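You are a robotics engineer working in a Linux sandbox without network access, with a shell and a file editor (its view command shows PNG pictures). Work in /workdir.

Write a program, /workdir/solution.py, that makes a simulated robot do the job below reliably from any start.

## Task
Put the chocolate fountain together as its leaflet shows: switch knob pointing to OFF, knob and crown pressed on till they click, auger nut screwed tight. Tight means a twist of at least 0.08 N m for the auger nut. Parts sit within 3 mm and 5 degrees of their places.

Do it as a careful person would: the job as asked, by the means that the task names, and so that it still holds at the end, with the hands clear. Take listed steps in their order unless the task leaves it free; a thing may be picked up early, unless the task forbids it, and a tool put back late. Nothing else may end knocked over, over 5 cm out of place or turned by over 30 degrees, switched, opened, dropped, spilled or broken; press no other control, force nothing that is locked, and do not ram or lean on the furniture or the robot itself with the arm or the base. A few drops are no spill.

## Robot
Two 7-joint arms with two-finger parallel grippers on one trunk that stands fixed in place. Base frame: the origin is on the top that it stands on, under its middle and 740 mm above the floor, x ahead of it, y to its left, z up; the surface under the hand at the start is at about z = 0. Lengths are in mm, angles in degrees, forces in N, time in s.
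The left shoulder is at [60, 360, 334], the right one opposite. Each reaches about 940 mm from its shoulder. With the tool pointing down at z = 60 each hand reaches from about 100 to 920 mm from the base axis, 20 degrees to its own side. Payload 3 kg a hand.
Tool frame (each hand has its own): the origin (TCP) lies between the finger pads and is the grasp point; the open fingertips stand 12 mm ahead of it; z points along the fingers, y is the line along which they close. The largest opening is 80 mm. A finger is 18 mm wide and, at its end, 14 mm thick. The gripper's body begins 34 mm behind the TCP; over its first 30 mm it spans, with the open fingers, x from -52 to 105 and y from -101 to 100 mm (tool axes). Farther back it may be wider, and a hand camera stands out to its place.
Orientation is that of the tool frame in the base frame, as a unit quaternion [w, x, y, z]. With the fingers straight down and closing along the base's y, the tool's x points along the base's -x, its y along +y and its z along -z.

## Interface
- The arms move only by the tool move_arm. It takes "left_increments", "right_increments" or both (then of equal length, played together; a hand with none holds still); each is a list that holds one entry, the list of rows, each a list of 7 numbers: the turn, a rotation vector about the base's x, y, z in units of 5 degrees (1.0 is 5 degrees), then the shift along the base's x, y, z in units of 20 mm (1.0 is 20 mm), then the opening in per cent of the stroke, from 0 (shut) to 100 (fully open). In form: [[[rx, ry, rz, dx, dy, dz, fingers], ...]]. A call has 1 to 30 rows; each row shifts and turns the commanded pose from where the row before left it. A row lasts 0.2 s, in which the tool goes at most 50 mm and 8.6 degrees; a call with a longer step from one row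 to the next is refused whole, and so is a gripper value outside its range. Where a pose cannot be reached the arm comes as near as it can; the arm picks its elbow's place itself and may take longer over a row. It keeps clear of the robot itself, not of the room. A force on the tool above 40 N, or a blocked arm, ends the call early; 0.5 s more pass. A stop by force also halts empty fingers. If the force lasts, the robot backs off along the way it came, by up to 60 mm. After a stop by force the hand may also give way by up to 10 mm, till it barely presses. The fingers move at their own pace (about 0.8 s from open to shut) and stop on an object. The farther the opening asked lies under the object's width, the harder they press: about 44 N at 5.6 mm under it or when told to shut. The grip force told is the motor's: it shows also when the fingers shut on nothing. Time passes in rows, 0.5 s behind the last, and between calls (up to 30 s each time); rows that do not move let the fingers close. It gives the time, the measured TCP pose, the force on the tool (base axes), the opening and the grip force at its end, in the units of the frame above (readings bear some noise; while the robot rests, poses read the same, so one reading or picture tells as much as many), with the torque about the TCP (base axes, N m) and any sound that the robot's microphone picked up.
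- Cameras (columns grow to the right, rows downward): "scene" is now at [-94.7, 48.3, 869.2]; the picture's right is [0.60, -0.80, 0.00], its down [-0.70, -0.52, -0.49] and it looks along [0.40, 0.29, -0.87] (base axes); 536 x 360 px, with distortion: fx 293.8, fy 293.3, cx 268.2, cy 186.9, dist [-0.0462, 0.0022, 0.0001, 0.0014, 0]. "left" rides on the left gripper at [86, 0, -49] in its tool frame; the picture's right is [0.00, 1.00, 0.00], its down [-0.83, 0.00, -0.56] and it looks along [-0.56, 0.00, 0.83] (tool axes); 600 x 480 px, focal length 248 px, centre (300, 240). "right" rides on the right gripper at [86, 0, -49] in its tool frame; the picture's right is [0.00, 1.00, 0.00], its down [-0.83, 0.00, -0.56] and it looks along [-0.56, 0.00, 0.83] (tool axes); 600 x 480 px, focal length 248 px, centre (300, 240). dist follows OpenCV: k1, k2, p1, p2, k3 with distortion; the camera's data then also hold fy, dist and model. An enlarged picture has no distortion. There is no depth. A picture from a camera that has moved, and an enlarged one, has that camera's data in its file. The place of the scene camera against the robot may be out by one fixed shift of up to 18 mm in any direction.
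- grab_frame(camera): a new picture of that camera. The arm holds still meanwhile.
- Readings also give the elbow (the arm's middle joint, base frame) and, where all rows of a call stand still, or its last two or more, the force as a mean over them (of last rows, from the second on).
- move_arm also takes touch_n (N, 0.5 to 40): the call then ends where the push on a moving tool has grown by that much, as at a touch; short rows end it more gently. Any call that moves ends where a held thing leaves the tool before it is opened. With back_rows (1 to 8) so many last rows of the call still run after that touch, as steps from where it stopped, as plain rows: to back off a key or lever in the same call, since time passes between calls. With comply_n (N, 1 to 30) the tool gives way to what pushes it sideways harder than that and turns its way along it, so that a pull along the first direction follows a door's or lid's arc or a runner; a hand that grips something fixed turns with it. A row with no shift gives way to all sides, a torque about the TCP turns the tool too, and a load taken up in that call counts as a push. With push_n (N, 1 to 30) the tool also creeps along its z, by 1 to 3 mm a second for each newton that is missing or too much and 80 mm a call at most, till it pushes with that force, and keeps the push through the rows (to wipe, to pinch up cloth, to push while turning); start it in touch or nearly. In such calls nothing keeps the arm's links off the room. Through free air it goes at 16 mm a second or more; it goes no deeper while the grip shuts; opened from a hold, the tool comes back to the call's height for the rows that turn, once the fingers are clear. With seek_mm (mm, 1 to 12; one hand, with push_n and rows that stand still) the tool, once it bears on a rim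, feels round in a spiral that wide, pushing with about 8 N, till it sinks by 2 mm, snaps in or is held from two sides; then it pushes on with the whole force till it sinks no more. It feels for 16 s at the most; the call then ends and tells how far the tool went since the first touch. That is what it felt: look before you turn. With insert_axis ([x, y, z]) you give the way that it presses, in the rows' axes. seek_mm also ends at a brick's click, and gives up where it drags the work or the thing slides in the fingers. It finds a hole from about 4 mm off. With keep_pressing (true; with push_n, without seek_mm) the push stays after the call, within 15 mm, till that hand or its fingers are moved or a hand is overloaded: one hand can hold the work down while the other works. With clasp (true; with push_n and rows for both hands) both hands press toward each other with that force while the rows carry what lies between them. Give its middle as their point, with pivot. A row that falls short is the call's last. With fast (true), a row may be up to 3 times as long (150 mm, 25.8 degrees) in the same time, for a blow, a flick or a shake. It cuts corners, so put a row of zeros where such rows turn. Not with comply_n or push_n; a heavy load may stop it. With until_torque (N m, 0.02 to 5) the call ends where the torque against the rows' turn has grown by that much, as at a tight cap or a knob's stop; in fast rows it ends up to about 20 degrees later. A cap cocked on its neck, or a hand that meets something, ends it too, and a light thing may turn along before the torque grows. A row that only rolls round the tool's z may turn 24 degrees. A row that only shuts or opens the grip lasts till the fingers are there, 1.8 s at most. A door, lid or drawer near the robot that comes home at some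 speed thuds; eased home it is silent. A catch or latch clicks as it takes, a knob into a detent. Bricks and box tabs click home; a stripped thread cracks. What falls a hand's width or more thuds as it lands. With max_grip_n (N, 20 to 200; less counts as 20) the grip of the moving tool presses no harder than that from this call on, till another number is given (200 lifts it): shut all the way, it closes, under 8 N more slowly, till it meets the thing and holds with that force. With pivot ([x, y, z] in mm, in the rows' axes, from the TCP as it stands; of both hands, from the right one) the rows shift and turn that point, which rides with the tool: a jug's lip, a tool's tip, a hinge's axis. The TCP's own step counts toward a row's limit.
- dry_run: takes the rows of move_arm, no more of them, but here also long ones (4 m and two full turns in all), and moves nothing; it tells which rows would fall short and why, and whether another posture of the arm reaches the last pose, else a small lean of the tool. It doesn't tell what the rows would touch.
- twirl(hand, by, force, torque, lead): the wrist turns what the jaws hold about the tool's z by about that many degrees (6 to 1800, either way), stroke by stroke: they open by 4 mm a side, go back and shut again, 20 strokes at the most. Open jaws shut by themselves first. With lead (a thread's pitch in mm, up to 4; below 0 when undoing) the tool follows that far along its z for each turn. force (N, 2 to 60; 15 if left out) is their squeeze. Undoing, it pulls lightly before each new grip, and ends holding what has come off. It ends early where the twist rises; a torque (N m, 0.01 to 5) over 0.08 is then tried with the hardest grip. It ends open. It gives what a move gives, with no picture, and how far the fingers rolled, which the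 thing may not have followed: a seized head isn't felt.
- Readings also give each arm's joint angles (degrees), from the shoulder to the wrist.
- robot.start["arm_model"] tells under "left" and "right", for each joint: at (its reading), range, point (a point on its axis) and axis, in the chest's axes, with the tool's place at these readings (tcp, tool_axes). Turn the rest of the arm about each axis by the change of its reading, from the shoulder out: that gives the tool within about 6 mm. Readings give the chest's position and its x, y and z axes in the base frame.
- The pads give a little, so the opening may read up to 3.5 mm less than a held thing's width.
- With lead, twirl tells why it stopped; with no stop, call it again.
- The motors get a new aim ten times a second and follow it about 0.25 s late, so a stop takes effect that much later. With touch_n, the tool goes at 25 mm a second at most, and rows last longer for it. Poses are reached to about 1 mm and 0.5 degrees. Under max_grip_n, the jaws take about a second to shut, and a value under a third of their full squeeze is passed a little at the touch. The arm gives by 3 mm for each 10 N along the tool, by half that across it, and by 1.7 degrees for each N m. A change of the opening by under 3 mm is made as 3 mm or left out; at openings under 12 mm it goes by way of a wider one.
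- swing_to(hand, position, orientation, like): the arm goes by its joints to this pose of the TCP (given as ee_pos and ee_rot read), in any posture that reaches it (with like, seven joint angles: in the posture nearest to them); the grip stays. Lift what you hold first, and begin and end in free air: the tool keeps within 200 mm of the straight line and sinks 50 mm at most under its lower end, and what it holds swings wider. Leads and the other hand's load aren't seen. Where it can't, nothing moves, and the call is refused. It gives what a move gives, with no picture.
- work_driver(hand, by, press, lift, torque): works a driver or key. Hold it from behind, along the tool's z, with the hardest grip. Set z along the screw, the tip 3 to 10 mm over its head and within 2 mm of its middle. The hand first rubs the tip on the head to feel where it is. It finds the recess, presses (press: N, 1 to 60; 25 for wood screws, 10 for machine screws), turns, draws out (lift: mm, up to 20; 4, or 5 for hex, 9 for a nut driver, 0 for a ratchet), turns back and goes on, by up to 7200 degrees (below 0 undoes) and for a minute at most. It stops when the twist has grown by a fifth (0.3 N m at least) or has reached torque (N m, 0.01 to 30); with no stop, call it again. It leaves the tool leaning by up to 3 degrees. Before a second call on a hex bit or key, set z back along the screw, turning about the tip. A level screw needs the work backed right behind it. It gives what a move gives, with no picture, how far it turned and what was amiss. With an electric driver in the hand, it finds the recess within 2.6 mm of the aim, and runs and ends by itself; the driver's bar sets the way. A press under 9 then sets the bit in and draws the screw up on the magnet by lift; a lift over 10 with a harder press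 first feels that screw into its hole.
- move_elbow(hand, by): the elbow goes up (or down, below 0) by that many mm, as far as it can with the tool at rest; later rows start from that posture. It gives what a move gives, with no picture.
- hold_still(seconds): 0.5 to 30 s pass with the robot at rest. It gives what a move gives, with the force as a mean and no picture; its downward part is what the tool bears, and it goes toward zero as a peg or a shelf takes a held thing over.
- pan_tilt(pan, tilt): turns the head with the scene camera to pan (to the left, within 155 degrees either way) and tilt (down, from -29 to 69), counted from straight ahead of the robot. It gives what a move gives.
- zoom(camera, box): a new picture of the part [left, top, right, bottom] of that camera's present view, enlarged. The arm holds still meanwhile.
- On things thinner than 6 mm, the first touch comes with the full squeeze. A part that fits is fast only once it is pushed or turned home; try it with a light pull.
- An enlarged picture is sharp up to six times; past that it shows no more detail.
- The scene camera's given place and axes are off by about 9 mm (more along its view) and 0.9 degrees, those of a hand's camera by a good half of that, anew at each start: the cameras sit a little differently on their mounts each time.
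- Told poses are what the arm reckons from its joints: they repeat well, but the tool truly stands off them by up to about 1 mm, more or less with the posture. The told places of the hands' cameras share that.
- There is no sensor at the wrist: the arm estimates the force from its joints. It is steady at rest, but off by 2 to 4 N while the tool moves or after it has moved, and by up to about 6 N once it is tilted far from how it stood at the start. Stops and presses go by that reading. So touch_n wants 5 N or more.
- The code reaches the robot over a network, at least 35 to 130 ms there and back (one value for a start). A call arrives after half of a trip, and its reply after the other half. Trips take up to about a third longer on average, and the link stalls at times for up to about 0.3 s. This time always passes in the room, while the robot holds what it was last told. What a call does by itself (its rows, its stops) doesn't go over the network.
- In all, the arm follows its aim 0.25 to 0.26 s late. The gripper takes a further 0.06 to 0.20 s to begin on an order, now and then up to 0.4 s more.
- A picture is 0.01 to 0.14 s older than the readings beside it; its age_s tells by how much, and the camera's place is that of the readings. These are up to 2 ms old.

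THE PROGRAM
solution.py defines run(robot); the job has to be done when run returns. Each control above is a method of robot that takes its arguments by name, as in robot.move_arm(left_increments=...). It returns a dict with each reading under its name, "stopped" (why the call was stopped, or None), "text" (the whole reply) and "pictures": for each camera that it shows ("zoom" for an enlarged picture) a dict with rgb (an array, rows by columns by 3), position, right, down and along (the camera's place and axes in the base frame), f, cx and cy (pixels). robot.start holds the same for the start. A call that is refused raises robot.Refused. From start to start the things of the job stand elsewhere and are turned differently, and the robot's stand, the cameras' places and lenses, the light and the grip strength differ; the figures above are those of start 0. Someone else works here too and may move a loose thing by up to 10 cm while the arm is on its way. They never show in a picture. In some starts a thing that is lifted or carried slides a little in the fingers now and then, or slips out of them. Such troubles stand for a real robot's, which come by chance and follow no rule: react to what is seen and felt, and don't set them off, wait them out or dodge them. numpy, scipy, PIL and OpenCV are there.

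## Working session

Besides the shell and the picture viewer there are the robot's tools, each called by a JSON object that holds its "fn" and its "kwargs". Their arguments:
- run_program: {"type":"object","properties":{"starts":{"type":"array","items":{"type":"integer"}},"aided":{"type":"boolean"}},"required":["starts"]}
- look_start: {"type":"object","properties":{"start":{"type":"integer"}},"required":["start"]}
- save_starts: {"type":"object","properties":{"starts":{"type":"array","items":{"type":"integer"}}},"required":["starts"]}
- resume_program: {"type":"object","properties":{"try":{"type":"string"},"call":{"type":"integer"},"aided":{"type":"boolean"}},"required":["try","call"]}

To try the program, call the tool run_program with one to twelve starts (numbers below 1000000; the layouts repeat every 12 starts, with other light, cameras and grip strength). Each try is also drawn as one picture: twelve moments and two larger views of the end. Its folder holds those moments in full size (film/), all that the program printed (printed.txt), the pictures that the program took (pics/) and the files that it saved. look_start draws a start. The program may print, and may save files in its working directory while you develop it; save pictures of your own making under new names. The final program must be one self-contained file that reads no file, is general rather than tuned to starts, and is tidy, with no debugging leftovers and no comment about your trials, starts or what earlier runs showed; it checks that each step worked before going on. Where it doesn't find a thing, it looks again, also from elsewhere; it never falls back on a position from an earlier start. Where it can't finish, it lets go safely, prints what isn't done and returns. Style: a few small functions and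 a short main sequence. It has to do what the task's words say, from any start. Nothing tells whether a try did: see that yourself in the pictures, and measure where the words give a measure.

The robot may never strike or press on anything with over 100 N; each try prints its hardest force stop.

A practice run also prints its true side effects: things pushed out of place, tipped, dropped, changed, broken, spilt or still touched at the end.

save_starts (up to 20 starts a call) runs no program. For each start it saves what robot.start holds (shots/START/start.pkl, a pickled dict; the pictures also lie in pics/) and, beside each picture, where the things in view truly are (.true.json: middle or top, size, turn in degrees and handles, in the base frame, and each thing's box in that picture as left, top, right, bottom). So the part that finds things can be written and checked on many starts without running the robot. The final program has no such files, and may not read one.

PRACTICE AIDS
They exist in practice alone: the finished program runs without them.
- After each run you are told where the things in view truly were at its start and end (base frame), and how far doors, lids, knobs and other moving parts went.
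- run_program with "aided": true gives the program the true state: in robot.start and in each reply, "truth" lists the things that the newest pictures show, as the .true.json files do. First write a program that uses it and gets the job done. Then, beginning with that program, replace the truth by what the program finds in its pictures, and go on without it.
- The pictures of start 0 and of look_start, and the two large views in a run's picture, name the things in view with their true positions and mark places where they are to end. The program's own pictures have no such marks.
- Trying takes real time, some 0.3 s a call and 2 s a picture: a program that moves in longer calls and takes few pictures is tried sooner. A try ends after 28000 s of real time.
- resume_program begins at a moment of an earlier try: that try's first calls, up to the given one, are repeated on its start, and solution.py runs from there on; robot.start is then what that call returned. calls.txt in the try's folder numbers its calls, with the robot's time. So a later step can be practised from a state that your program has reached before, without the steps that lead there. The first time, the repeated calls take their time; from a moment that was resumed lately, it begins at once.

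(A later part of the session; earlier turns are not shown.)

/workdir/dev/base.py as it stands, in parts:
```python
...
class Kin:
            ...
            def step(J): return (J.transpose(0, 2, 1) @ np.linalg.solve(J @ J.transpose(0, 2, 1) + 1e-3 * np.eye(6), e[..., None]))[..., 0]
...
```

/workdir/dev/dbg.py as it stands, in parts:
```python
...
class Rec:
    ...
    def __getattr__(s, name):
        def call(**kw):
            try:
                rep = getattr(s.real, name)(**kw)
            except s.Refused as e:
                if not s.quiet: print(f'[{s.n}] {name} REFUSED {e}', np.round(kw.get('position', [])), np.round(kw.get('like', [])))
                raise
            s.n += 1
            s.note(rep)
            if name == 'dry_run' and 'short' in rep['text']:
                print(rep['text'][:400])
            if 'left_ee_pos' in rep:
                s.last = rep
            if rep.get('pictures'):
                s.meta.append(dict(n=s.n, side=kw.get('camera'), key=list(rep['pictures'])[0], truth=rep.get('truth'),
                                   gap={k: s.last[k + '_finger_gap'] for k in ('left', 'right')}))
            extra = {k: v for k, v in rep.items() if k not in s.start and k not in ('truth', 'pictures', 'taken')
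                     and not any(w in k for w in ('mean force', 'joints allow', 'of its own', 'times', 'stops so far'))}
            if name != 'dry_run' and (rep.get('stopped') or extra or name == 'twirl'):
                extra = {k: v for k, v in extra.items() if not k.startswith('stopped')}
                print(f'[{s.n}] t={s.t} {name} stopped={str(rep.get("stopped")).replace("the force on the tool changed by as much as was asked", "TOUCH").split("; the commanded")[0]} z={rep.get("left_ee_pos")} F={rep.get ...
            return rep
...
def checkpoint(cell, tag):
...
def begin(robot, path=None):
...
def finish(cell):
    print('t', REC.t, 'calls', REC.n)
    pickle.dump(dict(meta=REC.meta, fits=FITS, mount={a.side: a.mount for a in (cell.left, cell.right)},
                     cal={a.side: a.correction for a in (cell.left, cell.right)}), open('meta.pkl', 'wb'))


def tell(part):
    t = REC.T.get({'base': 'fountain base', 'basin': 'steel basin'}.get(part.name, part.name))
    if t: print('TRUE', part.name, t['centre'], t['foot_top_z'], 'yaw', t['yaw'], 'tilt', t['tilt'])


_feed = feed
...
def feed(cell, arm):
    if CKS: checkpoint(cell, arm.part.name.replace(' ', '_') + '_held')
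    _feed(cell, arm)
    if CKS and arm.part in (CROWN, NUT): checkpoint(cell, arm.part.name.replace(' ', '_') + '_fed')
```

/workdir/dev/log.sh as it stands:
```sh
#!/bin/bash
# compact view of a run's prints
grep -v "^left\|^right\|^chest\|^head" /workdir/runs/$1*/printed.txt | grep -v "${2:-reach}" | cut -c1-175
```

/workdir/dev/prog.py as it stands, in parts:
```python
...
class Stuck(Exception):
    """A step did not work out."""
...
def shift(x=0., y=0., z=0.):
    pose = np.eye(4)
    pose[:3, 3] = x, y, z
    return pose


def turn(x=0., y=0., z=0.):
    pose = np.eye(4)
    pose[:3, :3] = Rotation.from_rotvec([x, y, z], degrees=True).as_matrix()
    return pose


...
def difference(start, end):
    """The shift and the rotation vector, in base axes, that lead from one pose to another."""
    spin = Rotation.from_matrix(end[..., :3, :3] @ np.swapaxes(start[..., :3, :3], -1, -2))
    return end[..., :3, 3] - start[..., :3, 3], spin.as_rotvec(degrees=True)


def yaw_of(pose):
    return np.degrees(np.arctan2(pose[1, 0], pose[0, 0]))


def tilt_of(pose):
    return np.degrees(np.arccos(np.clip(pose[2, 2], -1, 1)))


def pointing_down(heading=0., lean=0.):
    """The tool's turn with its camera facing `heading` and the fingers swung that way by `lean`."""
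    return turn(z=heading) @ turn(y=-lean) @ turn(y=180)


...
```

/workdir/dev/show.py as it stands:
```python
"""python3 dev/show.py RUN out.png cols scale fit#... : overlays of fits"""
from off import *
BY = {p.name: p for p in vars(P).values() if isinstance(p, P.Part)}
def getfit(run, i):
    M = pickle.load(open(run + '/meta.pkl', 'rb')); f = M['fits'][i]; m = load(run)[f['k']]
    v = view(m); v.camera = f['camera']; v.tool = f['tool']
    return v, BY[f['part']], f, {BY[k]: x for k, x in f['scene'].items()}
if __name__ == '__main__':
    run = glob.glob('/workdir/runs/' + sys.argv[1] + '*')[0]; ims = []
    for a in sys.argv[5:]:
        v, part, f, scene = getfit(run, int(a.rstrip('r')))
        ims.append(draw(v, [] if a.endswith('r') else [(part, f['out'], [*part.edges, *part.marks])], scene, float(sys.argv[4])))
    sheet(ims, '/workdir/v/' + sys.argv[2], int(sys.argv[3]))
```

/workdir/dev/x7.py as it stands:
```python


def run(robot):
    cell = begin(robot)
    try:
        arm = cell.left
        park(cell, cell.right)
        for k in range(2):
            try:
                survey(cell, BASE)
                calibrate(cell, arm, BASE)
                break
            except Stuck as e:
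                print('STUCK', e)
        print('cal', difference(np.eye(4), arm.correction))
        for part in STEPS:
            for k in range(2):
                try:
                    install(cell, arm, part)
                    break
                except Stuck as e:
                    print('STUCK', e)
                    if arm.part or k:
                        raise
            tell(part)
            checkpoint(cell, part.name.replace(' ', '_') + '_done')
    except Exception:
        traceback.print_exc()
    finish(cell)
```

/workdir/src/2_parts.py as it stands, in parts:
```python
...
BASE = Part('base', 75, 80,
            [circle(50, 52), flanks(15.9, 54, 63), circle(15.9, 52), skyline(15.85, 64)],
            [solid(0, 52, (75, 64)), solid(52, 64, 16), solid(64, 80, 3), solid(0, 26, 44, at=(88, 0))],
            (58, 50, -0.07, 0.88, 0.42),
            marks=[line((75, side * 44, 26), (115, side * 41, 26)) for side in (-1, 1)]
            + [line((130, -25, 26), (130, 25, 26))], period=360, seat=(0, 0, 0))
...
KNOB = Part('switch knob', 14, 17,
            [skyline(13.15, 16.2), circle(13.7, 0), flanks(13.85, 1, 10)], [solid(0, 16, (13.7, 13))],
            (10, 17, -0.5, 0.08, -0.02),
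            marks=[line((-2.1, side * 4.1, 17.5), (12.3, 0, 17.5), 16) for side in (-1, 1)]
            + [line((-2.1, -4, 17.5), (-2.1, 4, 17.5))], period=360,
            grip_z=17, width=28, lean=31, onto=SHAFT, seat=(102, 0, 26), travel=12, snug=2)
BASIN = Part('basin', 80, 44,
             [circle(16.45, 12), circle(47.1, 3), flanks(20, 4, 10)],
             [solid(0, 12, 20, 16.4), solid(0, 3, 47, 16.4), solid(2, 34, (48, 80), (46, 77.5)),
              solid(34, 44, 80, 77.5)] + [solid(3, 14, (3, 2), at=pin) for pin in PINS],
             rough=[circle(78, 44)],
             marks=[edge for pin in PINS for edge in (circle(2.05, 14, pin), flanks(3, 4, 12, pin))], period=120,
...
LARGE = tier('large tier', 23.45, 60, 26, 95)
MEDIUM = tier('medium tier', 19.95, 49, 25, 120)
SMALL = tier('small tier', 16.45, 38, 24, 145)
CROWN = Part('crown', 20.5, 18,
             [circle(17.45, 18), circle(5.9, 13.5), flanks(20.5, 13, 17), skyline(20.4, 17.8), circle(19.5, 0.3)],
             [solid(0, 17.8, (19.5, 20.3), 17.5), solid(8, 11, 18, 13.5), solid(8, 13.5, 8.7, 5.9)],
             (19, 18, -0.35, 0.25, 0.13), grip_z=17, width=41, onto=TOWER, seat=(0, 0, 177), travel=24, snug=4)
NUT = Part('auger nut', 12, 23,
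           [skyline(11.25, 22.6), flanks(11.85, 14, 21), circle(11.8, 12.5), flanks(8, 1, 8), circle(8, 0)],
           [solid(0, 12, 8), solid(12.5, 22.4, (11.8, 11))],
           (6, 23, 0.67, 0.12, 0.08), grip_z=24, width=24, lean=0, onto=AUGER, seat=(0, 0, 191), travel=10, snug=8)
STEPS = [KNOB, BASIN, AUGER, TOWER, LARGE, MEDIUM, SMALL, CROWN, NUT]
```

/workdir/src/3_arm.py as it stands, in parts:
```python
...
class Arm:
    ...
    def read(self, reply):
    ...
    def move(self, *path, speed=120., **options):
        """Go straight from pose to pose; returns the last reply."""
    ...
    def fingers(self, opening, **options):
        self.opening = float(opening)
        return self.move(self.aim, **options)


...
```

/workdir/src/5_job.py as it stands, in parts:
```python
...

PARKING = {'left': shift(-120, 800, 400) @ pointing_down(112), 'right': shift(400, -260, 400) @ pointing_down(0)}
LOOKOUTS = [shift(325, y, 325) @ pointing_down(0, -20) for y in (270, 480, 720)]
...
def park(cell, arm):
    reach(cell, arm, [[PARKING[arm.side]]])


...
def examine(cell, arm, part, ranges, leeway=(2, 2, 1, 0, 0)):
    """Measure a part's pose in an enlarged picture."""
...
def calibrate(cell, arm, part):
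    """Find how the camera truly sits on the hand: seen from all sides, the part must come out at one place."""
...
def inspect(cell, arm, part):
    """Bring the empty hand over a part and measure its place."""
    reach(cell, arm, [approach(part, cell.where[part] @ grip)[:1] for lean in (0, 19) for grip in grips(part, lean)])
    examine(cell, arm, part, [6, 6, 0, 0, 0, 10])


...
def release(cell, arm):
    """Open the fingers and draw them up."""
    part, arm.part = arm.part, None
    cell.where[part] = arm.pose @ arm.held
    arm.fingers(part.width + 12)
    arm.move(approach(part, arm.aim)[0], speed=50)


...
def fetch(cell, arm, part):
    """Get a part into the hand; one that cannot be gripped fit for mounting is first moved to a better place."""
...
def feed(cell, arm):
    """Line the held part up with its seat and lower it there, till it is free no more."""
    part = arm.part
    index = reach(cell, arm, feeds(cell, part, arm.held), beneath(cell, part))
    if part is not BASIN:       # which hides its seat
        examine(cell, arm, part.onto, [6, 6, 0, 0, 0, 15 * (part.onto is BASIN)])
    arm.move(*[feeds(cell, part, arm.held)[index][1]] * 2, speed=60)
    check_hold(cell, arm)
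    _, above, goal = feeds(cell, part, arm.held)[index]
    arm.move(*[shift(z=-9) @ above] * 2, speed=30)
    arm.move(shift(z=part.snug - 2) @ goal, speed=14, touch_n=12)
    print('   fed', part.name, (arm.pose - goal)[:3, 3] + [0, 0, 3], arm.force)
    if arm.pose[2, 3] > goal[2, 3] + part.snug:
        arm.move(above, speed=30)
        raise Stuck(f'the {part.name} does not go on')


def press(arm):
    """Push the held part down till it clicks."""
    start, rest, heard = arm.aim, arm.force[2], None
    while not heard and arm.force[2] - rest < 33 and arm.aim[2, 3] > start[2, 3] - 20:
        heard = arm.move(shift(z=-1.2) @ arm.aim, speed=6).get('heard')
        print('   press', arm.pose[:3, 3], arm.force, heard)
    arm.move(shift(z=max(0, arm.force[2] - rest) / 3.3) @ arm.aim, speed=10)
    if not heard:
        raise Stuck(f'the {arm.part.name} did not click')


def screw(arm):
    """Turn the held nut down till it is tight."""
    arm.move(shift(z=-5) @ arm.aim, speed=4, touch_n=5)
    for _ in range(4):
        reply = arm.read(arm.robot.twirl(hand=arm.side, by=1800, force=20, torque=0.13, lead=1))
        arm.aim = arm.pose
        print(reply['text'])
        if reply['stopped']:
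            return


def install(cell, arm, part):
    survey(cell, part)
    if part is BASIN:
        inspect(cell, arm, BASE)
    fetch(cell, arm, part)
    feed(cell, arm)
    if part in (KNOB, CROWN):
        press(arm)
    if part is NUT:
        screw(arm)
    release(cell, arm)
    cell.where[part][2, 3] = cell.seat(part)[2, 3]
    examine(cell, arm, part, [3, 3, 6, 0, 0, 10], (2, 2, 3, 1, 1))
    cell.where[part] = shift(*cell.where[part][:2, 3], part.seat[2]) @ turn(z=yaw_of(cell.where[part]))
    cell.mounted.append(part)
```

View /workdir/runs/037_start2/film.png

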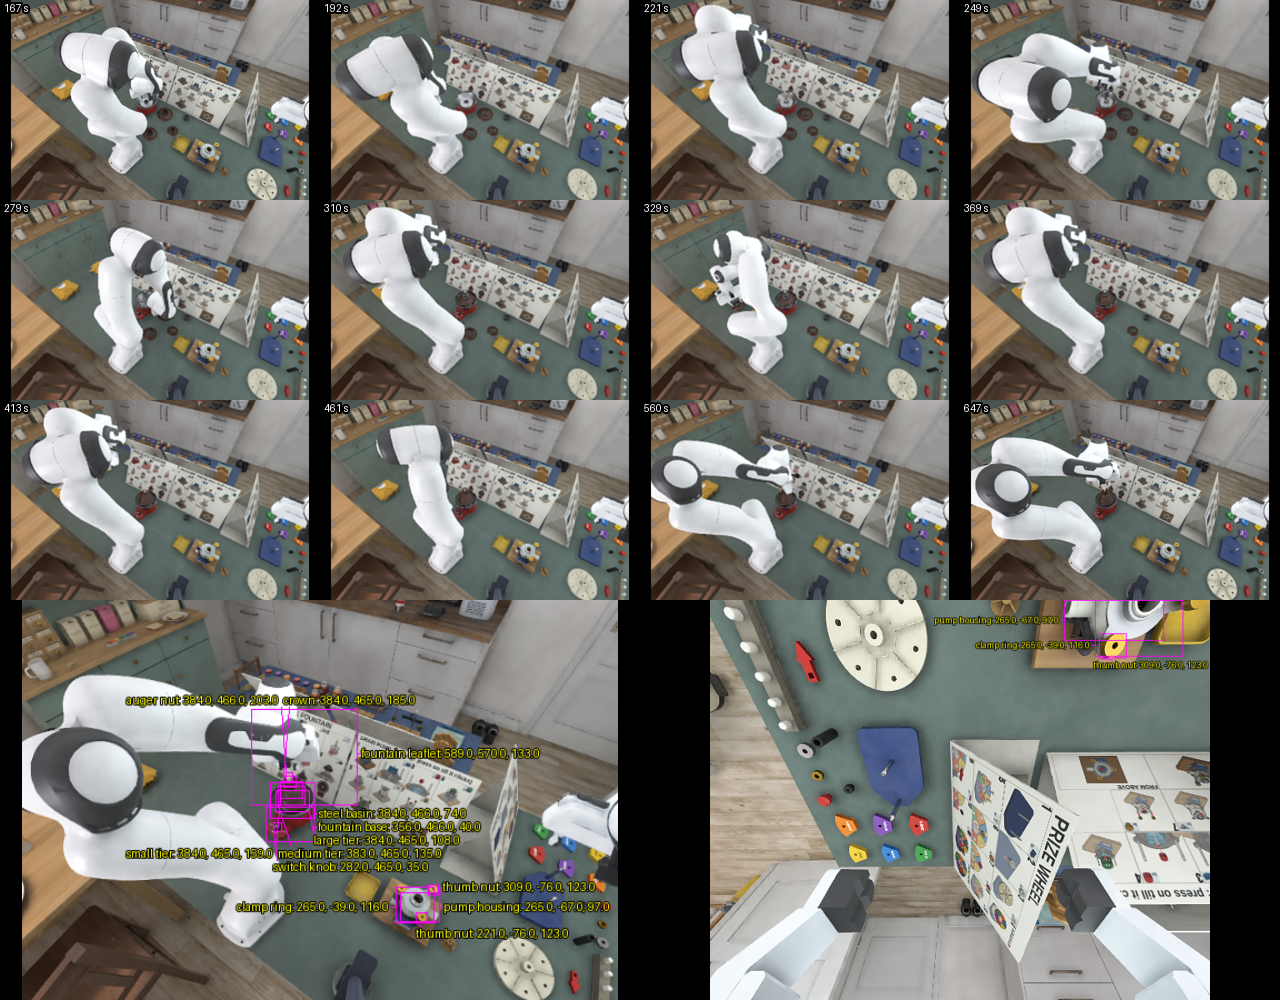

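```bash
cd /workdir
for d in runs/010_*; do echo $d $(stat -c '%y' $d/pics/000_scene.png | cut -c12-19) $(stat -c '%y' $d/film.png | cut -c12-19) $(tail -1 $d/calls.txt); done; ls -la --time-style=full-iso runs/037_start2 | head -30; cd dev; python3 show.py 037 a.png 4 0.75 39r 53r 63r 72r 83r 83 81r 82r
```

```text
runs/010_start13 00:00:00 00:00:00 28 35.6 s zoom
runs/010_start14 00:00:00 00:00:00 28 34.5 s zoom
runs/010_start15 00:00:00 00:00:00 28 34.5 s zoom
runs/010_start16 00:00:00 00:00:00 28 34.6 s zoom
runs/010_start17 00:00:00 00:00:00 28 34.5 s zoom
runs/010_start18 00:00:00 00:00:00 28 35.4 s zoom
runs/010_start19 00:00:00 00:00:00 28 35.1 s zoom
runs/010_start20 00:00:00 00:00:00 28 34.3 s zoom
runs/010_start21 00:00:00 00:00:00 28 34.4 s zoom
runs/010_start22 00:00:00 00:00:00 28 37.6 s zoom
runs/010_start23 00:00:00 00:00:00 28 35.7 s zoom
total 254400
drwxr-xr-x  4 agent agent     4096 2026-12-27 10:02:52.566757307 +0000 .
drwxr-xr-x 48 agent agent     4096 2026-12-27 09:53:38.162782205 +0000 ..
-rw-r--r--  1 agent agent     7259 1970-01-01 00:00:00.000000000 +0000 calls.txt
-rw-r--r--  1 agent agent 16147019 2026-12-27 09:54:18.230780405 +0000 ck_auger_done.pkl
-rw-r--r--  1 agent agent 16146853 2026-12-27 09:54:05.626780971 +0000 ck_auger_held.pkl
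-rw-r--r--  1 agent agent 16147658 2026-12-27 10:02:31.398758258 +0000 ck_auger_nut_done.pkl
-rw-r--r--  1 agent agent 16147492 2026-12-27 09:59:29.638766420 +0000 ck_auger_nut_fed.pkl
-rw-r--r--  1 agent agent 16147492 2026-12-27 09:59:19.626766870 +0000 ck_auger_nut_held.pkl
-rw-r--r--  1 agent agent 16147618 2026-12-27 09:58:35.290768861 +0000 ck_crown_done.pkl
-rw-r--r--  1 agent agent 16147452 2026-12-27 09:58:15.650769743 +0000 ck_crown_fed.pkl
-rw-r--r--  1 agent agent 16147452 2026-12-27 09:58:03.230770301 +0000 ck_crown_held.pkl
-rw-r--r--  1 agent agent 16147490 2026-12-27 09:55:52.618776166 +0000 ck_large_tier_done.pkl
-rw-r--r--  1 agent agent 16147324 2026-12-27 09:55:35.738776924 +0000 ck_large_tier_held.pkl
-rw-r--r--  1 agent agent 16147651 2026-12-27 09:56:52.670773469 +0000 ck_medium_tier_done.pkl
-rw-r--r--  1 agent agent 16147485 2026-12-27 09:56:35.002774263 +0000 ck_medium_tier_held.pkl
-rw-r--r--  1 agent agent 16147635 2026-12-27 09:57:35.942771526 +0000 ck_small_tier_done.pkl
-rw-r--r--  1 agent agent 16147488 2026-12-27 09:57:18.406772314 +0000 ck_small_tier_held.pkl
-rw-r--r--  1 agent agent 16147488 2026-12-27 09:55:13.302777932 +0000 ck_tower_done.pkl
-rw-r--r--  1 agent agent 16147316 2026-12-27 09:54:46.870779119 +0000 ck_tower_held.pkl
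drwxr-xr-x  2 agent agent     4096 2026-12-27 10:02:52.490757310 +0000 film
-rw-r--r--  1 agent agent  1766427 1970-01-01 00:00:00.000000000 +0000 film.png
-rw-r--r--  1 agent agent   226384 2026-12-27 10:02:31.406758257 +0000 meta.pkl
drwxr-xr-x  2 agent agent     4096 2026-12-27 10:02:31.149705563 +0000 pics
-rw-r--r--  1 agent agent    14343 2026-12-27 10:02:31.398758258 +0000 printed.txt
-rw-r--r--  1 agent agent    53296 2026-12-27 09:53:38.171048344 +0000 solution.py
```

View /workdir/v/a.png

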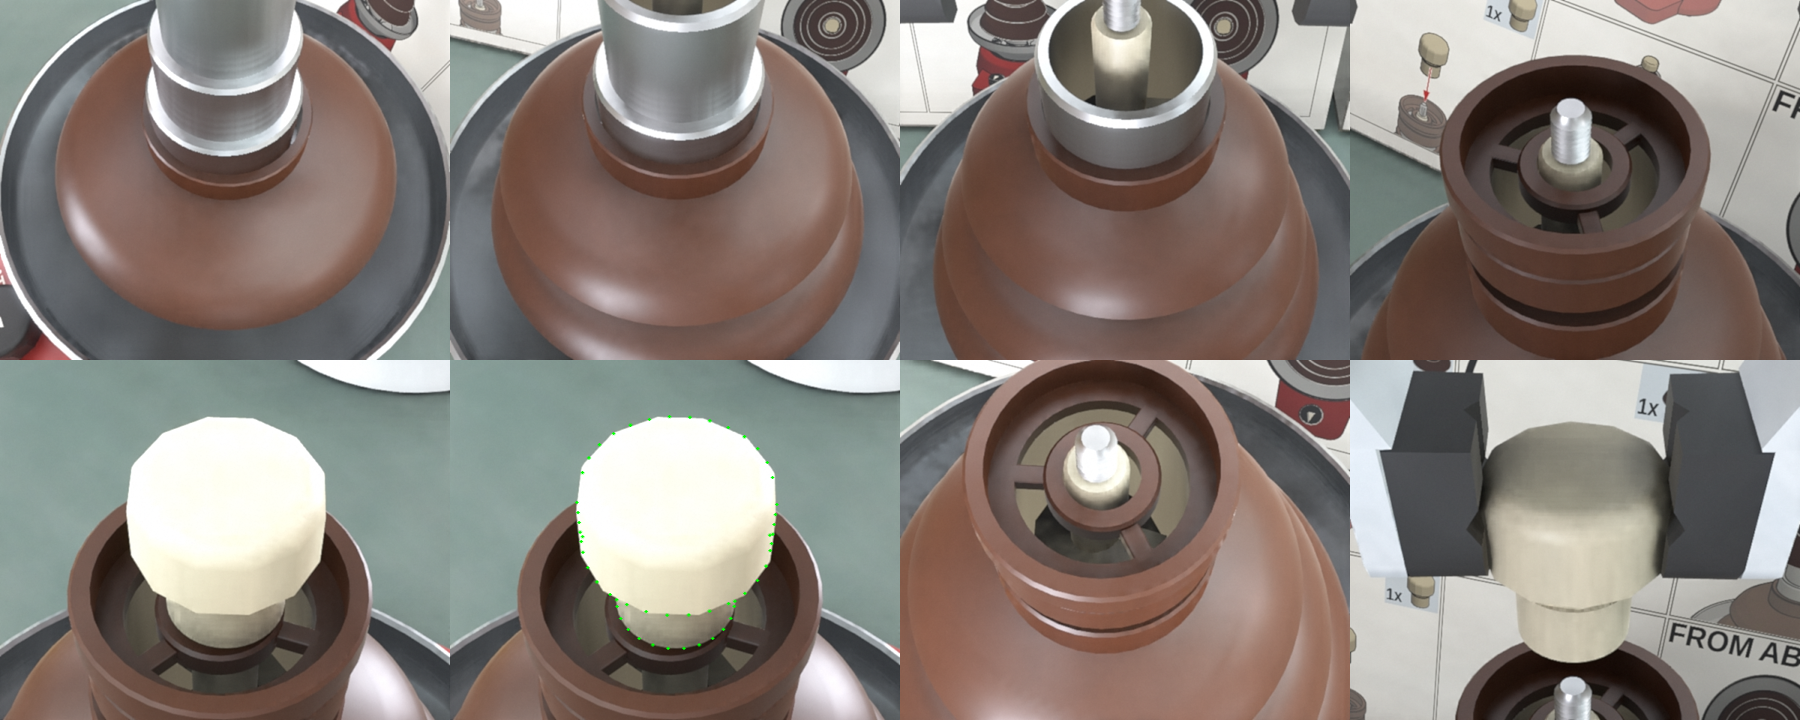

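```bash
cd /workdir; for d in runs/010_*; do echo $d $(stat -c '%y' $d/solution.py | cut -c12-19) $(stat -c '%y' $d/meta.pkl | cut -c12-19); done; df -h . | tail -1; du -sh runs; free -g | head -2; cat start0/pics/000_scene.json | head -c 600
```

```text
runs/010_start13 07:24:48 07:25:35
runs/010_start14 07:25:56 07:26:33
runs/010_start15 07:25:24 07:26:06
runs/010_start16 07:24:47 07:25:34
runs/010_start17 07:25:18 07:25:59
runs/010_start18 07:24:48 07:25:31
runs/010_start19 07:24:51 07:25:38
runs/010_start20 07:25:25 07:26:07
runs/010_start21 07:25:24 07:26:04
runs/010_start22 07:25:54 07:26:33
runs/010_start23 07:25:51 07:26:27
/dev/vda        252G  2.8G   79G   4% /
1.3G	runs
               total        used        free      shared  buff/cache   available
Mem:               3           0           3           0           0           3
{"position": [-94.7, 48.3, 869.2], "right": [0.5951, -0.8037, 0.0], "down": [-0.6996, -0.518, -0.4922], "along": [0.3955, 0.2929, -0.8705], "f": 293.8, "cx": 268.2, "cy": 186.9, "fy": 293.3, "dist": [-0.0462, 0.0022, 0.0001, 0.0014, 0], "model": "radial", "age_s": 0.042}
```

```bash
cd /workdir && python3 - <<'E'
p='src/2_parts.py'; s=open(p).read()
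s=s.replace("19.95, 49, 25, 120)","19.95, 49, 25, 122)").replace("16.45, 38, 24, 145)","16.45, 38, 24, 147)")
s=s.replace("seat=(0, 0, 177), travel=24, snug=4)","seat=(0, 0, 176), travel=25, snug=2)").replace("travel=10, snug=8)","travel=10, snug=6)")
open(p,'w').write(s)

p='src/3_arm.py'; s=open(p).read()
s=s.replace("""            if reply['stopped']:
                self.aim = self.pose
                return reply
""","""            if reply['stopped']:
                self.aim = self.pose
                if self.part and 'left the tool' in reply['stopped']:
                    part, self.part = self.part, None
                    raise Stuck(f'the {part.name} slipped out of the fingers')
                return reply
""")
open(p,'w').write(s)

p='src/5_job.py'; s=open(p).read()
s=s.replace("""PARKING = {'left': shift(-120, 800, 400) @ pointing_down(112), 'right': shift(400, -260, 400) @ pointing_down(0)}""",
"""PARKING = {'left': shift(200, 780, 350) @ pointing_down(60), 'right': shift(400, -260, 400) @ pointing_down(0)}""")
i=s.index("def press(arm):")
s=s[:i]+'''def press(arm):
    """Push the held part down till it clicks."""
    start, rest, heard = arm.aim, arm.force[2], None
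    while not heard and arm.force[2] - rest < 33 and arm.aim[2, 3] > start[2, 3] - 20:
        heard = arm.move(shift(z=-1.2) @ arm.aim, speed=6).get('heard')
    arm.move(shift(z=max(0, arm.force[2] - rest) / 3.3) @ arm.aim, speed=10)
    if not heard:
        raise Stuck(f'the {arm.part.name} did not click')


def screw(arm):
    """Turn the held nut down till it is tight."""
    arm.move(shift(z=-5) @ arm.aim, speed=4, touch_n=5)
    for _ in range(6):
        reply = arm.read(arm.robot.twirl(hand=arm.side, by=1800, force=20, torque=0.13, lead=1))
        arm.aim = arm.pose
        if 'twist' in (reply['stopped'] or ''):
            return


def verify(cell, arm, part):
    """See that the part sits on its seat."""
    seat = cell.seat(part)
    cell.where[part][:3, 3] = seat[:3, 3]
    examine(cell, arm, part, [3, 3, 6, 0, 0, 10], (2, 2, 3, 1, 1))
    pose = cell.where[part]
    offset, spin = difference(seat, pose)
    if norm(offset) > 2.7 or tilt_of(pose) > 3 or part is KNOB and abs(spin[2]) > 4:
        raise Stuck(f'the {part.name} does not sit right')
    cell.where[part] = shift(*pose[:2, 3], part.seat[2]) @ turn(z=yaw_of(pose))
    cell.mounted.append(part)


def install(cell, arm, part):
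    if not arm.part:
        survey(cell, part)
        if part is BASIN:
            inspect(cell, arm, BASE)
        fetch(cell, arm, part)
    feed(cell, arm)
    if part in (KNOB, CROWN):
        press(arm)
    if part is NUT:
        screw(arm)
    release(cell, arm)
    verify(cell, arm, part)


def prepare(cell, arm, part):
    survey(cell, part)
    calibrate(cell, arm, part)


def persist(cell, step, part):
    """Do a step; after a mishap, get the hand clear and try again."""
    arm = cell.left
    for tries_left in reversed(range(4)):
        try:
            return step(cell, arm, part)
        except Stuck as trouble:
            print(f'Trouble: {trouble}.')
            if not tries_left:
                raise
        if not arm.part:
            arm.fingers(min(80, part.width + 12))
        arm.move(shift(z=30) @ arm.aim, speed=50)


def run(robot):
    cell = Cell(robot)
    try:
        park(cell, cell.right)
        persist(cell, prepare, BASE)
        for part in STEPS:
            persist(cell, install, part)
    except Stuck:
        print('Not done:', ', '.join(part.name for part in STEPS if part not in cell.mounted))
    park(cell, cell.left)
'''
s=s.replace("""    print('   fed', part.name, (arm.pose - goal)[:3, 3] + [0, 0, 3], arm.force)\n""","")
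open(p,'w').write(s)

p='dev/dbg.py'; s=open(p).read()
s=s.replace("""z={rep.get("left_ee_pos")} F={rep.get("left_wrist_force")} {extra}')""","""z={rep.get("left_ee_pos")} F={rep.get("left_wrist_force")} gap={rep.get("left_finger_gap")} {extra}')""")
s+='''

_verify = verify


def verify(cell, arm, part):
    try:
        _verify(cell, arm, part)
    finally:
        tell(part)
    checkpoint(cell, part.name.replace(' ', '_') + '_done')


_survey = survey


def survey(cell, wanted):
    try:
        _survey(cell, wanted)
    finally:
        tell(wanted)
        print('   survey:', {p.name: cell.where[p][:2, 3].round().astype(int).tolist() for p in (BASE, wanted) if p in cell.where}, 'missing', [p.name for p in STEPS if p not in cell.where])
'''
s=s.replace("""    _feed(cell, arm)
""","""    _feed(cell, arm)
    print('   fed', arm.part.name, (arm.pose @ arm.held - cell.seat(arm.part))[:3, 3], arm.force)
""")
open(p,'w').write(s)
open('dev/x7.py','w').write('''

_run, _Cell = run, Cell


def run(robot):
    global Cell
    cell = begin(robot)
    Cell = lambda robot: cell
    try:
        _run(robot)
    except Exception:
        traceback.print_exc()
    finish(cell)
    open('log.txt', 'w').write(''.join(LOG))
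    sys.stdout.write(''.join(l for l in LOG if l.startswith(('Trouble', 'Not done', 't ')))[-600:])


import sys
LOG = []


def print(*a):
    LOG.append(' '.join(map(str, a)) + '\\n')
''')
open('dev/log.sh','w').write('''#!/bin/bash
# compact view of a run's prints
d=$(ls -d /workdir/runs/$1* | head -1)
cat $d/log.txt $d/printed.txt 2>/dev/null | grep -v "^left\\|^right\\|^chest\\|^head" | grep -v "${2:-reach \\[\\|=== check}" | cut -c1-200
''')
E
dev/build.sh dev/dbg.py dev/x7.py
```

```text
1149 solution.py
```

{"fn": "run_program", "kwargs": {"starts": [24,25,27,28,29,30,31,32], "aided": true}}

```text
start 24: the program ran to its end; ended at 725 s after 385 calls; force stops 0; side effects: none; picture: runs/038_start24/film.png
truly, at the start (base frame, mm): fountain base middle [334.0, 467.0, 40.0], turned -92.0 degrees; steel basin middle [385.0, 690.0, 22.0], turned -65.0 degrees; auger middle [199.0, 650.0, 79.0], turned -86.0 degrees; large tier middle [400.0, 310.0, 13.0], turned -90.0 degrees; medium tier middle [217.0, 311.0, 13.0], turned -100.0 degrees; small tier middle [310.0, 195.0, 12.0], turned -90.0 degrees; switch knob middle [110.0, 253.0, 9.0], turned -20.0 degrees; crown middle [402.0, 175.0, 9.0], turned -70.0 degrees; pump leaflet middle [589.0, 140.0, 133.0], turned -90.0 degrees; thumb nut middle [309.0, -76.0, 123.0], turned -90.0 degrees; thumb nut middle [265.0, 1.0, 123.0], turned -90.0 degrees; clamp ring middle [265.0, -39.0, 116.0], turned -90.0 degrees; pump housing middle [265.0, -67.0, 97.0], turned -90.0 degrees; fountain leaflet middle [589.0, 570.0, 133.0], turned -90.0 degrees; thumb nut middle [221.0, -76.0, 123.0], turned -90.0 degrees; pump motor middle [265.0, -50.0, 61.0], turned -90.0 degrees
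truly, at the end (base frame, mm): fountain base middle [334.0, 466.0, 40.0], turned -92.0 degrees; steel basin middle [361.0, 466.0, 74.0], turned -92.0 degrees; auger middle [362.0, 466.0, 133.0], turned -97.0 degrees; tower middle [369.0, 466.0, 120.0], turned -92.0 degrees; large tier middle [361.0, 467.0, 108.0], turned -93.0 degrees; medium tier middle [361.0, 466.0, 135.0], turned -43.0 degrees; small tier middle [360.0, 466.0, 159.0], turned -32.0 degrees; switch knob middle [260.0, 469.0, 35.0], turned -92.0 degrees; crown middle [361.0, 466.0, 185.0], turned -12.0 degrees; auger nut middle [362.0, 466.0, 203.0], turned -166.0 degrees; thumb nut middle [309.0, -76.0, 123.0], turned -90.0 degrees; drying stand middle [199.0, 650.0, 12.0], turned -106.0 degrees; thumb nut middle [221.0, -76.0, 123.0], turned -90.0 degrees; clamp ring middle [265.0, -39.0, 116.0], turned -90.0 degrees; pump housing middle [265.0, -67.0, 97.0], turned -90.0 degrees; lock cap middle [265.0, -50.0, 94.0], turned -90.0 degrees
Trouble: the basin is not where it was expected.
t 724.9 calls 385

start 25: the program ran to its end; ended at 233 s after 153 calls; force stops 0; side effects: none; picture: runs/038_start25/film.png
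truly, at the start (base frame, mm): fountain base middle [345.0, 480.0, 40.0], turned -94.0 degrees; steel basin middle [385.0, 690.0, 22.0], turned -65.0 degrees; auger middle [223.0, 688.0, 79.0], turned -52.0 degrees; tower middle [121.0, 655.0, 65.0], turned -57.0 degrees; large tier middle [400.0, 310.0, 13.0], turned -90.0 degrees; medium tier middle [269.0, 330.0, 13.0], turned -95.0 degrees; small tier middle [310.0, 195.0, 12.0], turned -90.0 degrees; switch knob middle [170.0, 248.0, 9.0], turned 8.0 degrees; crown middle [416.0, 200.0, 9.0], turned -81.0 degrees; auger nut middle [185.0, 471.0, 12.0], turned -77.0 degrees; pump leaflet middle [589.0, 140.0, 133.0], turned -90.0 degrees; prize wheel leaflet middle [675.0, -187.0, 133.0], turned 0.0 degrees; thumb nut middle [309.0, -76.0, 123.0], turned -90.0 degrees; thumb nut middle [265.0, 1.0, 123.0], turned -90.0 degrees; clamp ring middle [265.0, -39.0, 116.0], turned -90.0 degrees; pump housing middle [265.0, -67.0, 97.0], turned -90.0 degrees
truly, at the end (base frame, mm): fountain base middle [345.0, 480.0, 40.0], turned -94.0 degrees; steel basin middle [385.0, 690.0, 22.0], turned -65.0 degrees; auger middle [223.0, 688.0, 79.0], turned -52.0 degrees; tower middle [121.0, 655.0, 65.0], turned -57.0 degrees; large tier middle [400.0, 310.0, 13.0], turned -90.0 degrees; medium tier middle [269.0, 330.0, 13.0], turned -95.0 degrees; small tier middle [310.0, 195.0, 12.0], turned -90.0 degrees; switch knob middle [169.0, 766.0, 9.0], turned 120.0 degrees; crown middle [416.0, 200.0, 9.0], turned -81.0 degrees; auger nut middle [185.0, 471.0, 12.0], turned -77.0 degrees; thumb nut middle [309.0, -76.0, 123.0], turned -90.0 degrees; drying stand middle [223.0, 688.0, 12.0], turned -72.0 degrees; thumb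 nut middle [221.0, -76.0, 123.0], turned -90.0 degrees; clamp ring middle [265.0, -39.0, 116.0], turned -90.0 degrees; pump housing middle [265.0, -67.0, 97.0], turned -90.0 degrees; lock cap middle [265.0, -50.0, 94.0], turned -90.0 degrees
Trouble: the switch knob is out of reach.
Trouble: the switch knob is out of reach.
Trouble: the switch knob is out of reach.
Trouble: the switch knob is out of reach.
Not done: switch knob, basin, auger, tower, large tier, medium tier, small tier, crown, auger nut
t 233.4 calls 153

start 27: the program ran to its end; ended at 355 s after 250 calls; force stops 0; side effects: cf auger is still touched; picture: runs/038_start27/film.png
truly, at the start (base frame, mm): fountain base middle [357.0, 477.0, 40.0], turned -96.0 degrees; steel basin middle [385.0, 690.0, 22.0], turned -65.0 degrees; auger middle [174.0, 642.0, 79.0], turned -59.0 degrees; tower middle [133.0, 739.0, 65.0], turned -3.0 degrees; large tier middle [400.0, 310.0, 13.0], turned -90.0 degrees; medium tier middle [215.0, 317.0, 13.0], turned -82.0 degrees; small tier middle [310.0, 195.0, 12.0], turned -90.0 degrees; switch knob middle [100.0, 240.0, 9.0], turned 0.0 degrees; crown middle [439.0, 185.0, 9.0], turned -76.0 degrees; auger nut middle [189.0, 508.0, 12.0], turned -119.0 degrees; pump leaflet middle [589.0, 140.0, 133.0], turned -90.0 degrees; drying stand middle [174.0, 642.0, 12.0], turned -79.0 degrees; thumb nut middle [309.0, -76.0, 123.0], turned -90.0 degrees; thumb nut middle [265.0, 1.0, 123.0], turned -90.0 degrees; clamp ring middle [265.0, -39.0, 116.0], turned -90.0 degrees; pump housing middle [265.0, -67.0, 97.0], turned -90.0 degrees
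truly, at the end (base frame, mm): fountain base middle [357.0, 477.0, 40.0], turned -96.0 degrees; steel basin middle [384.0, 474.0, 74.0], turned -96.0 degrees; auger middle [202.0, 782.0, 292.0], turned -64.0 degrees; tower middle [133.0, 739.0, 65.0], turned -3.0 degrees; large tier middle [400.0, 310.0, 13.0], turned -90.0 degrees; medium tier middle [215.0, 317.0, 13.0], turned -82.0 degrees; small tier middle [310.0, 195.0, 12.0], turned -90.0 degrees; switch knob middle [283.0, 485.0, 35.0], turned -96.0 degrees; crown middle [439.0, 185.0, 9.0], turned -76.0 degrees; auger nut middle [189.0, 508.0, 12.0], turned -119.0 degrees; thumb nut middle [309.0, -76.0, 123.0], turned -90.0 degrees; drying stand middle [174.0, 642.0, 12.0], turned -79.0 degrees; thumb nut middle [221.0, -76.0, 123.0], turned -90.0 degrees; clamp ring middle [265.0, -39.0, 116.0], turned -90.0 degrees; pump housing middle [265.0, -67.0, 97.0], turned -90.0 degrees; lock cap middle [265.0, -50.0, 94.0], turned -90.0 degrees
Trouble: the switch knob is out of reach.
Trouble: the basin slipped out of the fingers.
Trouble: the auger does not go on.
Trouble: the auger does not go on.
Trouble: the auger does not go on.
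Trouble: the auger does not go on.
Not done: auger, tower, large tier, medium tier, small tier, crown, auger nut
t 355.1 calls 250

start 28: the program ran to its end; ended at 502 s after 349 calls; force stops 0; side effects: cf crown is still touched; picture: runs/038_start28/film.png
truly, at the start (base frame, mm): fountain base middle [351.0, 479.0, 40.0], turned -96.0 degrees; steel basin middle [385.0, 690.0, 22.0], turned -65.0 degrees; auger middle [233.0, 641.0, 79.0], turned -64.0 degrees; tower middle [140.0, 680.0, 65.0], turned -16.0 degrees; large tier middle [400.0, 310.0, 13.0], turned -90.0 degrees; medium tier middle [263.0, 315.0, 13.0], turned -80.0 degrees; small tier middle [310.0, 195.0, 12.0], turned -90.0 degrees; switch knob middle [168.0, 284.0, 9.0], turned -39.0 degrees; crown middle [446.0, 157.0, 9.0], turned -67.0 degrees; auger nut middle [194.0, 560.0, 12.0], turned -106.0 degrees; pump leaflet middle [589.0, 140.0, 133.0], turned -90.0 degrees; thumb nut middle [309.0, -76.0, 123.0], turned -90.0 degrees; thumb nut middle [265.0, 1.0, 123.0], turned -90.0 degrees; clamp ring middle [265.0, -39.0, 116.0], turned -90.0 degrees; pump housing middle [265.0, -67.0, 97.0], turned -90.0 degrees; prize wheel leaflet middle [675.0, -187.0, 133.0], turned 0.0 degrees
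truly, at the end (base frame, mm): fountain base middle [351.0, 479.0, 40.0], turned -96.0 degrees; steel basin middle [378.0, 475.0, 74.0], turned -95.0 degrees; auger middle [378.0, 476.0, 133.0], turned -95.0 degrees; tower middle [386.0, 474.0, 120.0], turned -95.0 degrees; large tier middle [377.0, 475.0, 108.0], turned -96.0 degrees; medium tier middle [378.0, 474.0, 135.0], turned 5.0 degrees; small tier middle [378.0, 474.0, 159.0], turned -34.0 degrees; switch knob middle [277.0, 486.0, 35.0], turned -95.0 degrees; auger nut middle [194.0, 560.0, 12.0], turned -106.0 degrees; thumb nut middle [309.0, -76.0, 123.0], turned -90.0 degrees; drying stand middle [233.0, 641.0, 12.0], turned -84.0 degrees; thumb nut middle [221.0, -76.0, 123.0], turned -90.0 degrees; clamp ring middle [265.0, -39.0, 116.0], turned -90.0 degrees; pump housing middle [265.0, -67.0, 97.0], turned -90.0 degrees; lock cap middle [265.0, -50.0, 94.0], turned -90.0 degrees; coin trap middle [265.0, -50.0, 86.0], turned -90.0 degrees
Trouble: the switch knob is out of reach.
Trouble: the tower is not where it was expected.
Trouble: the tower is not where it was expected.
Trouble: the tower is not where it was expected.
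Trouble: the tower is not where it was expected.
Not done: crown, auger nut
t 501.5 calls 349

start 29: the program ran to its end; ended at 701 s after 381 calls; force stops 0; side effects: none; picture: runs/038_start29/film.png
truly, at the start (base frame, mm): fountain base middle [355.0, 470.0, 40.0], turned -87.0 degrees; steel basin middle [385.0, 690.0, 22.0], turned -65.0 degrees; auger middle [192.0, 628.0, 79.0], turned -78.0 degrees; tower middle [314.0, 837.0, 65.0], turned -58.0 degrees; large tier middle [400.0, 310.0, 13.0], turned -90.0 degrees; medium tier middle [258.0, 304.0, 13.0], turned -85.0 degrees; small tier middle [310.0, 195.0, 12.0], turned -90.0 degrees; switch knob middle [133.0, 256.0, 9.0], turned -13.0 degrees; crown middle [391.0, 209.0, 9.0], turned -82.0 degrees; auger nut middle [190.0, 501.0, 12.0], turned -107.0 degrees; pump leaflet middle [589.0, 140.0, 133.0], turned -90.0 degrees; drying stand middle [192.0, 628.0, 12.0], turned -98.0 degrees; thumb nut middle [309.0, -76.0, 123.0], turned -90.0 degrees; thumb nut middle [265.0, 1.0, 123.0], turned -90.0 degrees; clamp ring middle [265.0, -39.0, 116.0], turned -90.0 degrees; prize wheel leaflet middle [675.0, -187.0, 133.0], turned 0.0 degrees
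truly, at the end (base frame, mm): fountain base middle [355.0, 470.0, 40.0], turned -87.0 degrees; steel basin middle [383.0, 471.0, 74.0], turned -87.0 degrees; auger middle [382.0, 472.0, 133.0], turned -90.0 degrees; tower middle [391.0, 472.0, 120.0], turned -87.0 degrees; large tier middle [382.0, 472.0, 108.0], turned -88.0 degrees; medium tier middle [383.0, 471.0, 135.0], turned -22.0 degrees; small tier middle [383.0, 471.0, 159.0], turned -27.0 degrees; switch knob middle [280.0, 466.0, 35.0], turned -87.0 degrees; crown middle [383.0, 472.0, 185.0], turned -48.0 degrees; auger nut middle [382.0, 472.0, 203.0], turned 141.0 degrees; thumb nut middle [309.0, -76.0, 123.0], turned -90.0 degrees; thumb nut middle [221.0, -76.0, 123.0], turned -90.0 degrees; drying stand middle [192.0, 628.0, 12.0], turned -98.0 degrees; clamp ring middle [265.0, -39.0, 116.0], turned -90.0 degrees; pump housing middle [265.0, -67.0, 97.0], turned -90.0 degrees; lock cap middle [265.0, -50.0, 94.0], turned -90.0 degrees
t 701.3 calls 381

start 30: the program ran to its end; ended at 125 s after 73 calls; force stops 0; side effects: cf knob is still touched; picture: runs/038_start30/film.png
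truly, at the start (base frame, mm): fountain base middle [354.0, 481.0, 40.0], turned -94.0 degrees; steel basin middle [385.0, 690.0, 22.0], turned -65.0 degrees; auger middle [217.0, 645.0, 79.0], turned -66.0 degrees; tower middle [156.0, 745.0, 65.0], turned -5.0 degrees; large tier middle [400.0, 310.0, 13.0], turned -90.0 degrees; medium tier middle [261.0, 298.0, 13.0], turned -89.0 degrees; small tier middle [310.0, 195.0, 12.0], turned -90.0 degrees; switch knob middle [140.0, 257.0, 9.0], turned -24.0 degrees; crown middle [408.0, 202.0, 9.0], turned -92.0 degrees; pump leaflet middle [589.0, 140.0, 133.0], turned -90.0 degrees; prize wheel leaflet middle [675.0, -187.0, 133.0], turned 0.0 degrees; fountain leaflet middle [589.0, 570.0, 133.0], turned -90.0 degrees; thumb nut middle [309.0, -76.0, 123.0], turned -90.0 degrees; feeder leaflet middle [791.0, 320.0, 133.0], turned 90.0 degrees; thumb nut middle [265.0, 1.0, 123.0], turned -90.0 degrees; drying stand middle [217.0, 645.0, 12.0], turned -86.0 degrees
truly, at the end (base frame, mm): fountain base middle [354.0, 481.0, 40.0], turned -94.0 degrees; steel basin middle [385.0, 690.0, 22.0], turned -65.0 degrees; auger middle [217.0, 645.0, 79.0], turned -66.0 degrees; tower middle [156.0, 745.0, 65.0], turned -5.0 degrees; large tier middle [400.0, 310.0, 13.0], turned -90.0 degrees; medium tier middle [261.0, 298.0, 13.0], turned -89.0 degrees; small tier middle [310.0, 195.0, 12.0], turned -90.0 degrees; switch knob middle [201.0, 781.0, 340.0], turned -30.0 degrees; crown middle [408.0, 202.0, 9.0], turned -92.0 degrees; auger nut middle [171.0, 430.0, 12.0], turned -95.0 degrees; thumb nut middle [309.0, -76.0, 123.0], turned -90.0 degrees; drying stand middle [217.0, 645.0, 12.0], turned -86.0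 degrees; thumb nut middle [221.0, -76.0, 123.0], turned -90.0 degrees; clamp ring middle [265.0, -39.0, 116.0], turned -90.0 degrees; pump housing middle [265.0, -67.0, 97.0], turned -90.0 degrees; lock cap middle [265.0, -50.0, 94.0], turned -90.0 degrees
Trouble: the left arm cannot reach the place.
Trouble: the left arm cannot reach the place.
Trouble: the left arm cannot reach the place.
Trouble: the left arm cannot reach the place.
Not done: switch knob, basin, auger, tower, large tier, medium tier, small tier, crown, auger nut
t 124.9 calls 73

start 31: the program ran to its end; ended at 397 s after 261 calls; force stops 0; side effects: cf medium is still touched; picture: runs/038_start31/film.png
truly, at the start (base frame, mm): fountain base middle [337.0, 490.0, 40.0], turned -90.0 degrees; steel basin middle [385.0, 690.0, 22.0], turned -65.0 degrees; auger middle [220.0, 659.0, 79.0], turned -71.0 degrees; tower middle [116.0, 635.0, 65.0], turned -36.0 degrees; large tier middle [386.0, 336.0, 13.0], turned -92.0 degrees; medium tier middle [195.0, 337.0, 13.0], turned -87.0 degrees; small tier middle [301.0, 214.0, 12.0], turned -96.0 degrees; switch knob middle [135.0, 210.0, 9.0], turned -33.0 degrees; crown middle [418.0, 232.0, 9.0], turned -108.0 degrees; auger nut middle [198.0, 523.0, 12.0], turned -85.0 degrees; pump leaflet middle [589.0, 140.0, 133.0], turned -90.0 degrees; thumb nut middle [309.0, -76.0, 123.0], turned -90.0 degrees; thumb nut middle [265.0, 1.0, 123.0], turned -90.0 degrees; drying stand middle [220.0, 659.0, 12.0], turned -91.0 degrees; clamp ring middle [265.0, -39.0, 116.0], turned -90.0 degrees; prize wheel leaflet middle [675.0, -186.0, 133.0], turned 0.0 degrees
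truly, at the end (base frame, mm): fountain base middle [338.0, 490.0, 40.0], turned -90.0 degrees; steel basin middle [365.0, 490.0, 74.0], turned -90.0 degrees; auger middle [365.0, 490.0, 133.0], turned -179.0 degrees; tower middle [373.0, 490.0, 120.0], turned -90.0 degrees; large tier middle [365.0, 490.0, 108.0], turned 178.0 degrees; medium tier middle [200.0, 781.0, 333.0], turned -106.0 degrees; small tier middle [301.0, 214.0, 12.0], turned -96.0 degrees; switch knob middle [263.0, 490.0, 35.0], turned -89.0 degrees; crown middle [418.0, 232.0, 9.0], turned -108.0 degrees; auger nut middle [198.0, 523.0, 12.0], turned -85.0 degrees; thumb nut middle [309.0, -76.0, 123.0], turned -90.0 degrees; drying stand middle [220.0, 659.0, 12.0], turned -91.0 degrees; thumb nut middle [221.0, -76.0, 123.0], turned -90.0 degrees; clamp ring middle [265.0, -39.0, 116.0], turned -90.0 degrees; pump housing middle [265.0, -67.0, 97.0], turned -90.0 degrees; lock cap middle [265.0, -50.0, 94.0], turned -90.0 degrees
Trouble: the medium tier is not in the fingers as it was gripped.
Trouble: the medium tier is not in the fingers as it was gripped.
Trouble: the medium tier is not in the fingers as it was gripped.
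Trouble: the medium tier is not in the fingers as it was gripped.
Not done: medium tier, small tier, crown, auger nut
t 397.0 calls 261

start 32: the program ran to its end; ended at 76 s after 46 calls; force stops 0; side effects: none; picture: runs/038_start32/film.png
truly, at the start (base frame, mm): fountain base middle [316.0, 471.0, 40.0], turned -91.0 degrees; steel basin middle [385.0, 690.0, 22.0], turned -65.0 degrees; tower middle [202.0, 754.0, 65.0], turned -71.0 degrees; large tier middle [404.0, 312.0, 13.0], turned -94.0 degrees; medium tier middle [250.0, 327.0, 13.0], turned -90.0 degrees; small tier middle [310.0, 195.0, 12.0], turned -90.0 degrees; switch knob middle [126.0, 226.0, 9.0], turned -22.0 degrees; crown middle [392.0, 152.0, 9.0], turned -55.0 degrees; auger nut middle [205.0, 581.0, 12.0], turned -103.0 degrees; pump leaflet middle [589.0, 140.0, 133.0], turned -90.0 degrees; thumb nut middle [309.0, -76.0, 123.0], turned -90.0 degrees; thumb nut middle [265.0, 1.0, 123.0], turned -90.0 degrees; fountain leaflet middle [589.0, 570.0, 133.0], turned -90.0 degrees; prize wheel leaflet middle [675.0, -187.0, 133.0], turned 0.0 degrees; clamp ring middle [265.0, -39.0, 116.0], turned -90.0 degrees; pump housing middle [265.0, -67.0, 97.0], turned -90.0 degrees
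truly, at the end (base frame, mm): fountain base middle [316.0, 471.0, 40.0], turned -91.0 degrees; steel basin middle [385.0, 690.0, 22.0], turned -65.0 degrees; auger middle [181.0, 654.0, 79.0], turned -81.0 degrees; tower middle [202.0, 754.0, 65.0], turned -71.0 degrees; large tier middle [404.0, 312.0, 13.0], turned -94.0 degrees; medium tier middle [250.0, 327.0, 13.0], turned -90.0 degrees; small tier middle [310.0, 195.0, 12.0], turned -90.0 degrees; switch knob middle [126.0, 226.0, 9.0], turned -22.0 degrees; crown middle [392.0, 152.0, 9.0], turned -55.0 degrees; auger nut middle [205.0, 581.0, 12.0], turned -103.0 degrees; thumb nut middle [309.0, -76.0, 123.0], turned -90.0 degrees; drying stand middle [181.0, 654.0, 12.0], turned -101.0 degrees; thumb nut middle [221.0, -76.0, 123.0], turned -90.0 degrees; clamp ring middle [265.0, -39.0, 116.0], turned -90.0 degrees; pump housing middle [265.0, -67.0, 97.0], turned -90.0 degrees; lock cap middle [265.0, -50.0, 94.0], turned -90.0 degrees
Trouble: the left arm cannot reach the place.
Trouble: the left arm cannot reach the place.
Trouble: the left arm cannot reach the place.
Trouble: the left arm cannot reach the place.
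Not done: switch knob, basin, auger, tower, large tier, medium tier, small tier, crown, auger nut
t 75.7 calls 46
```

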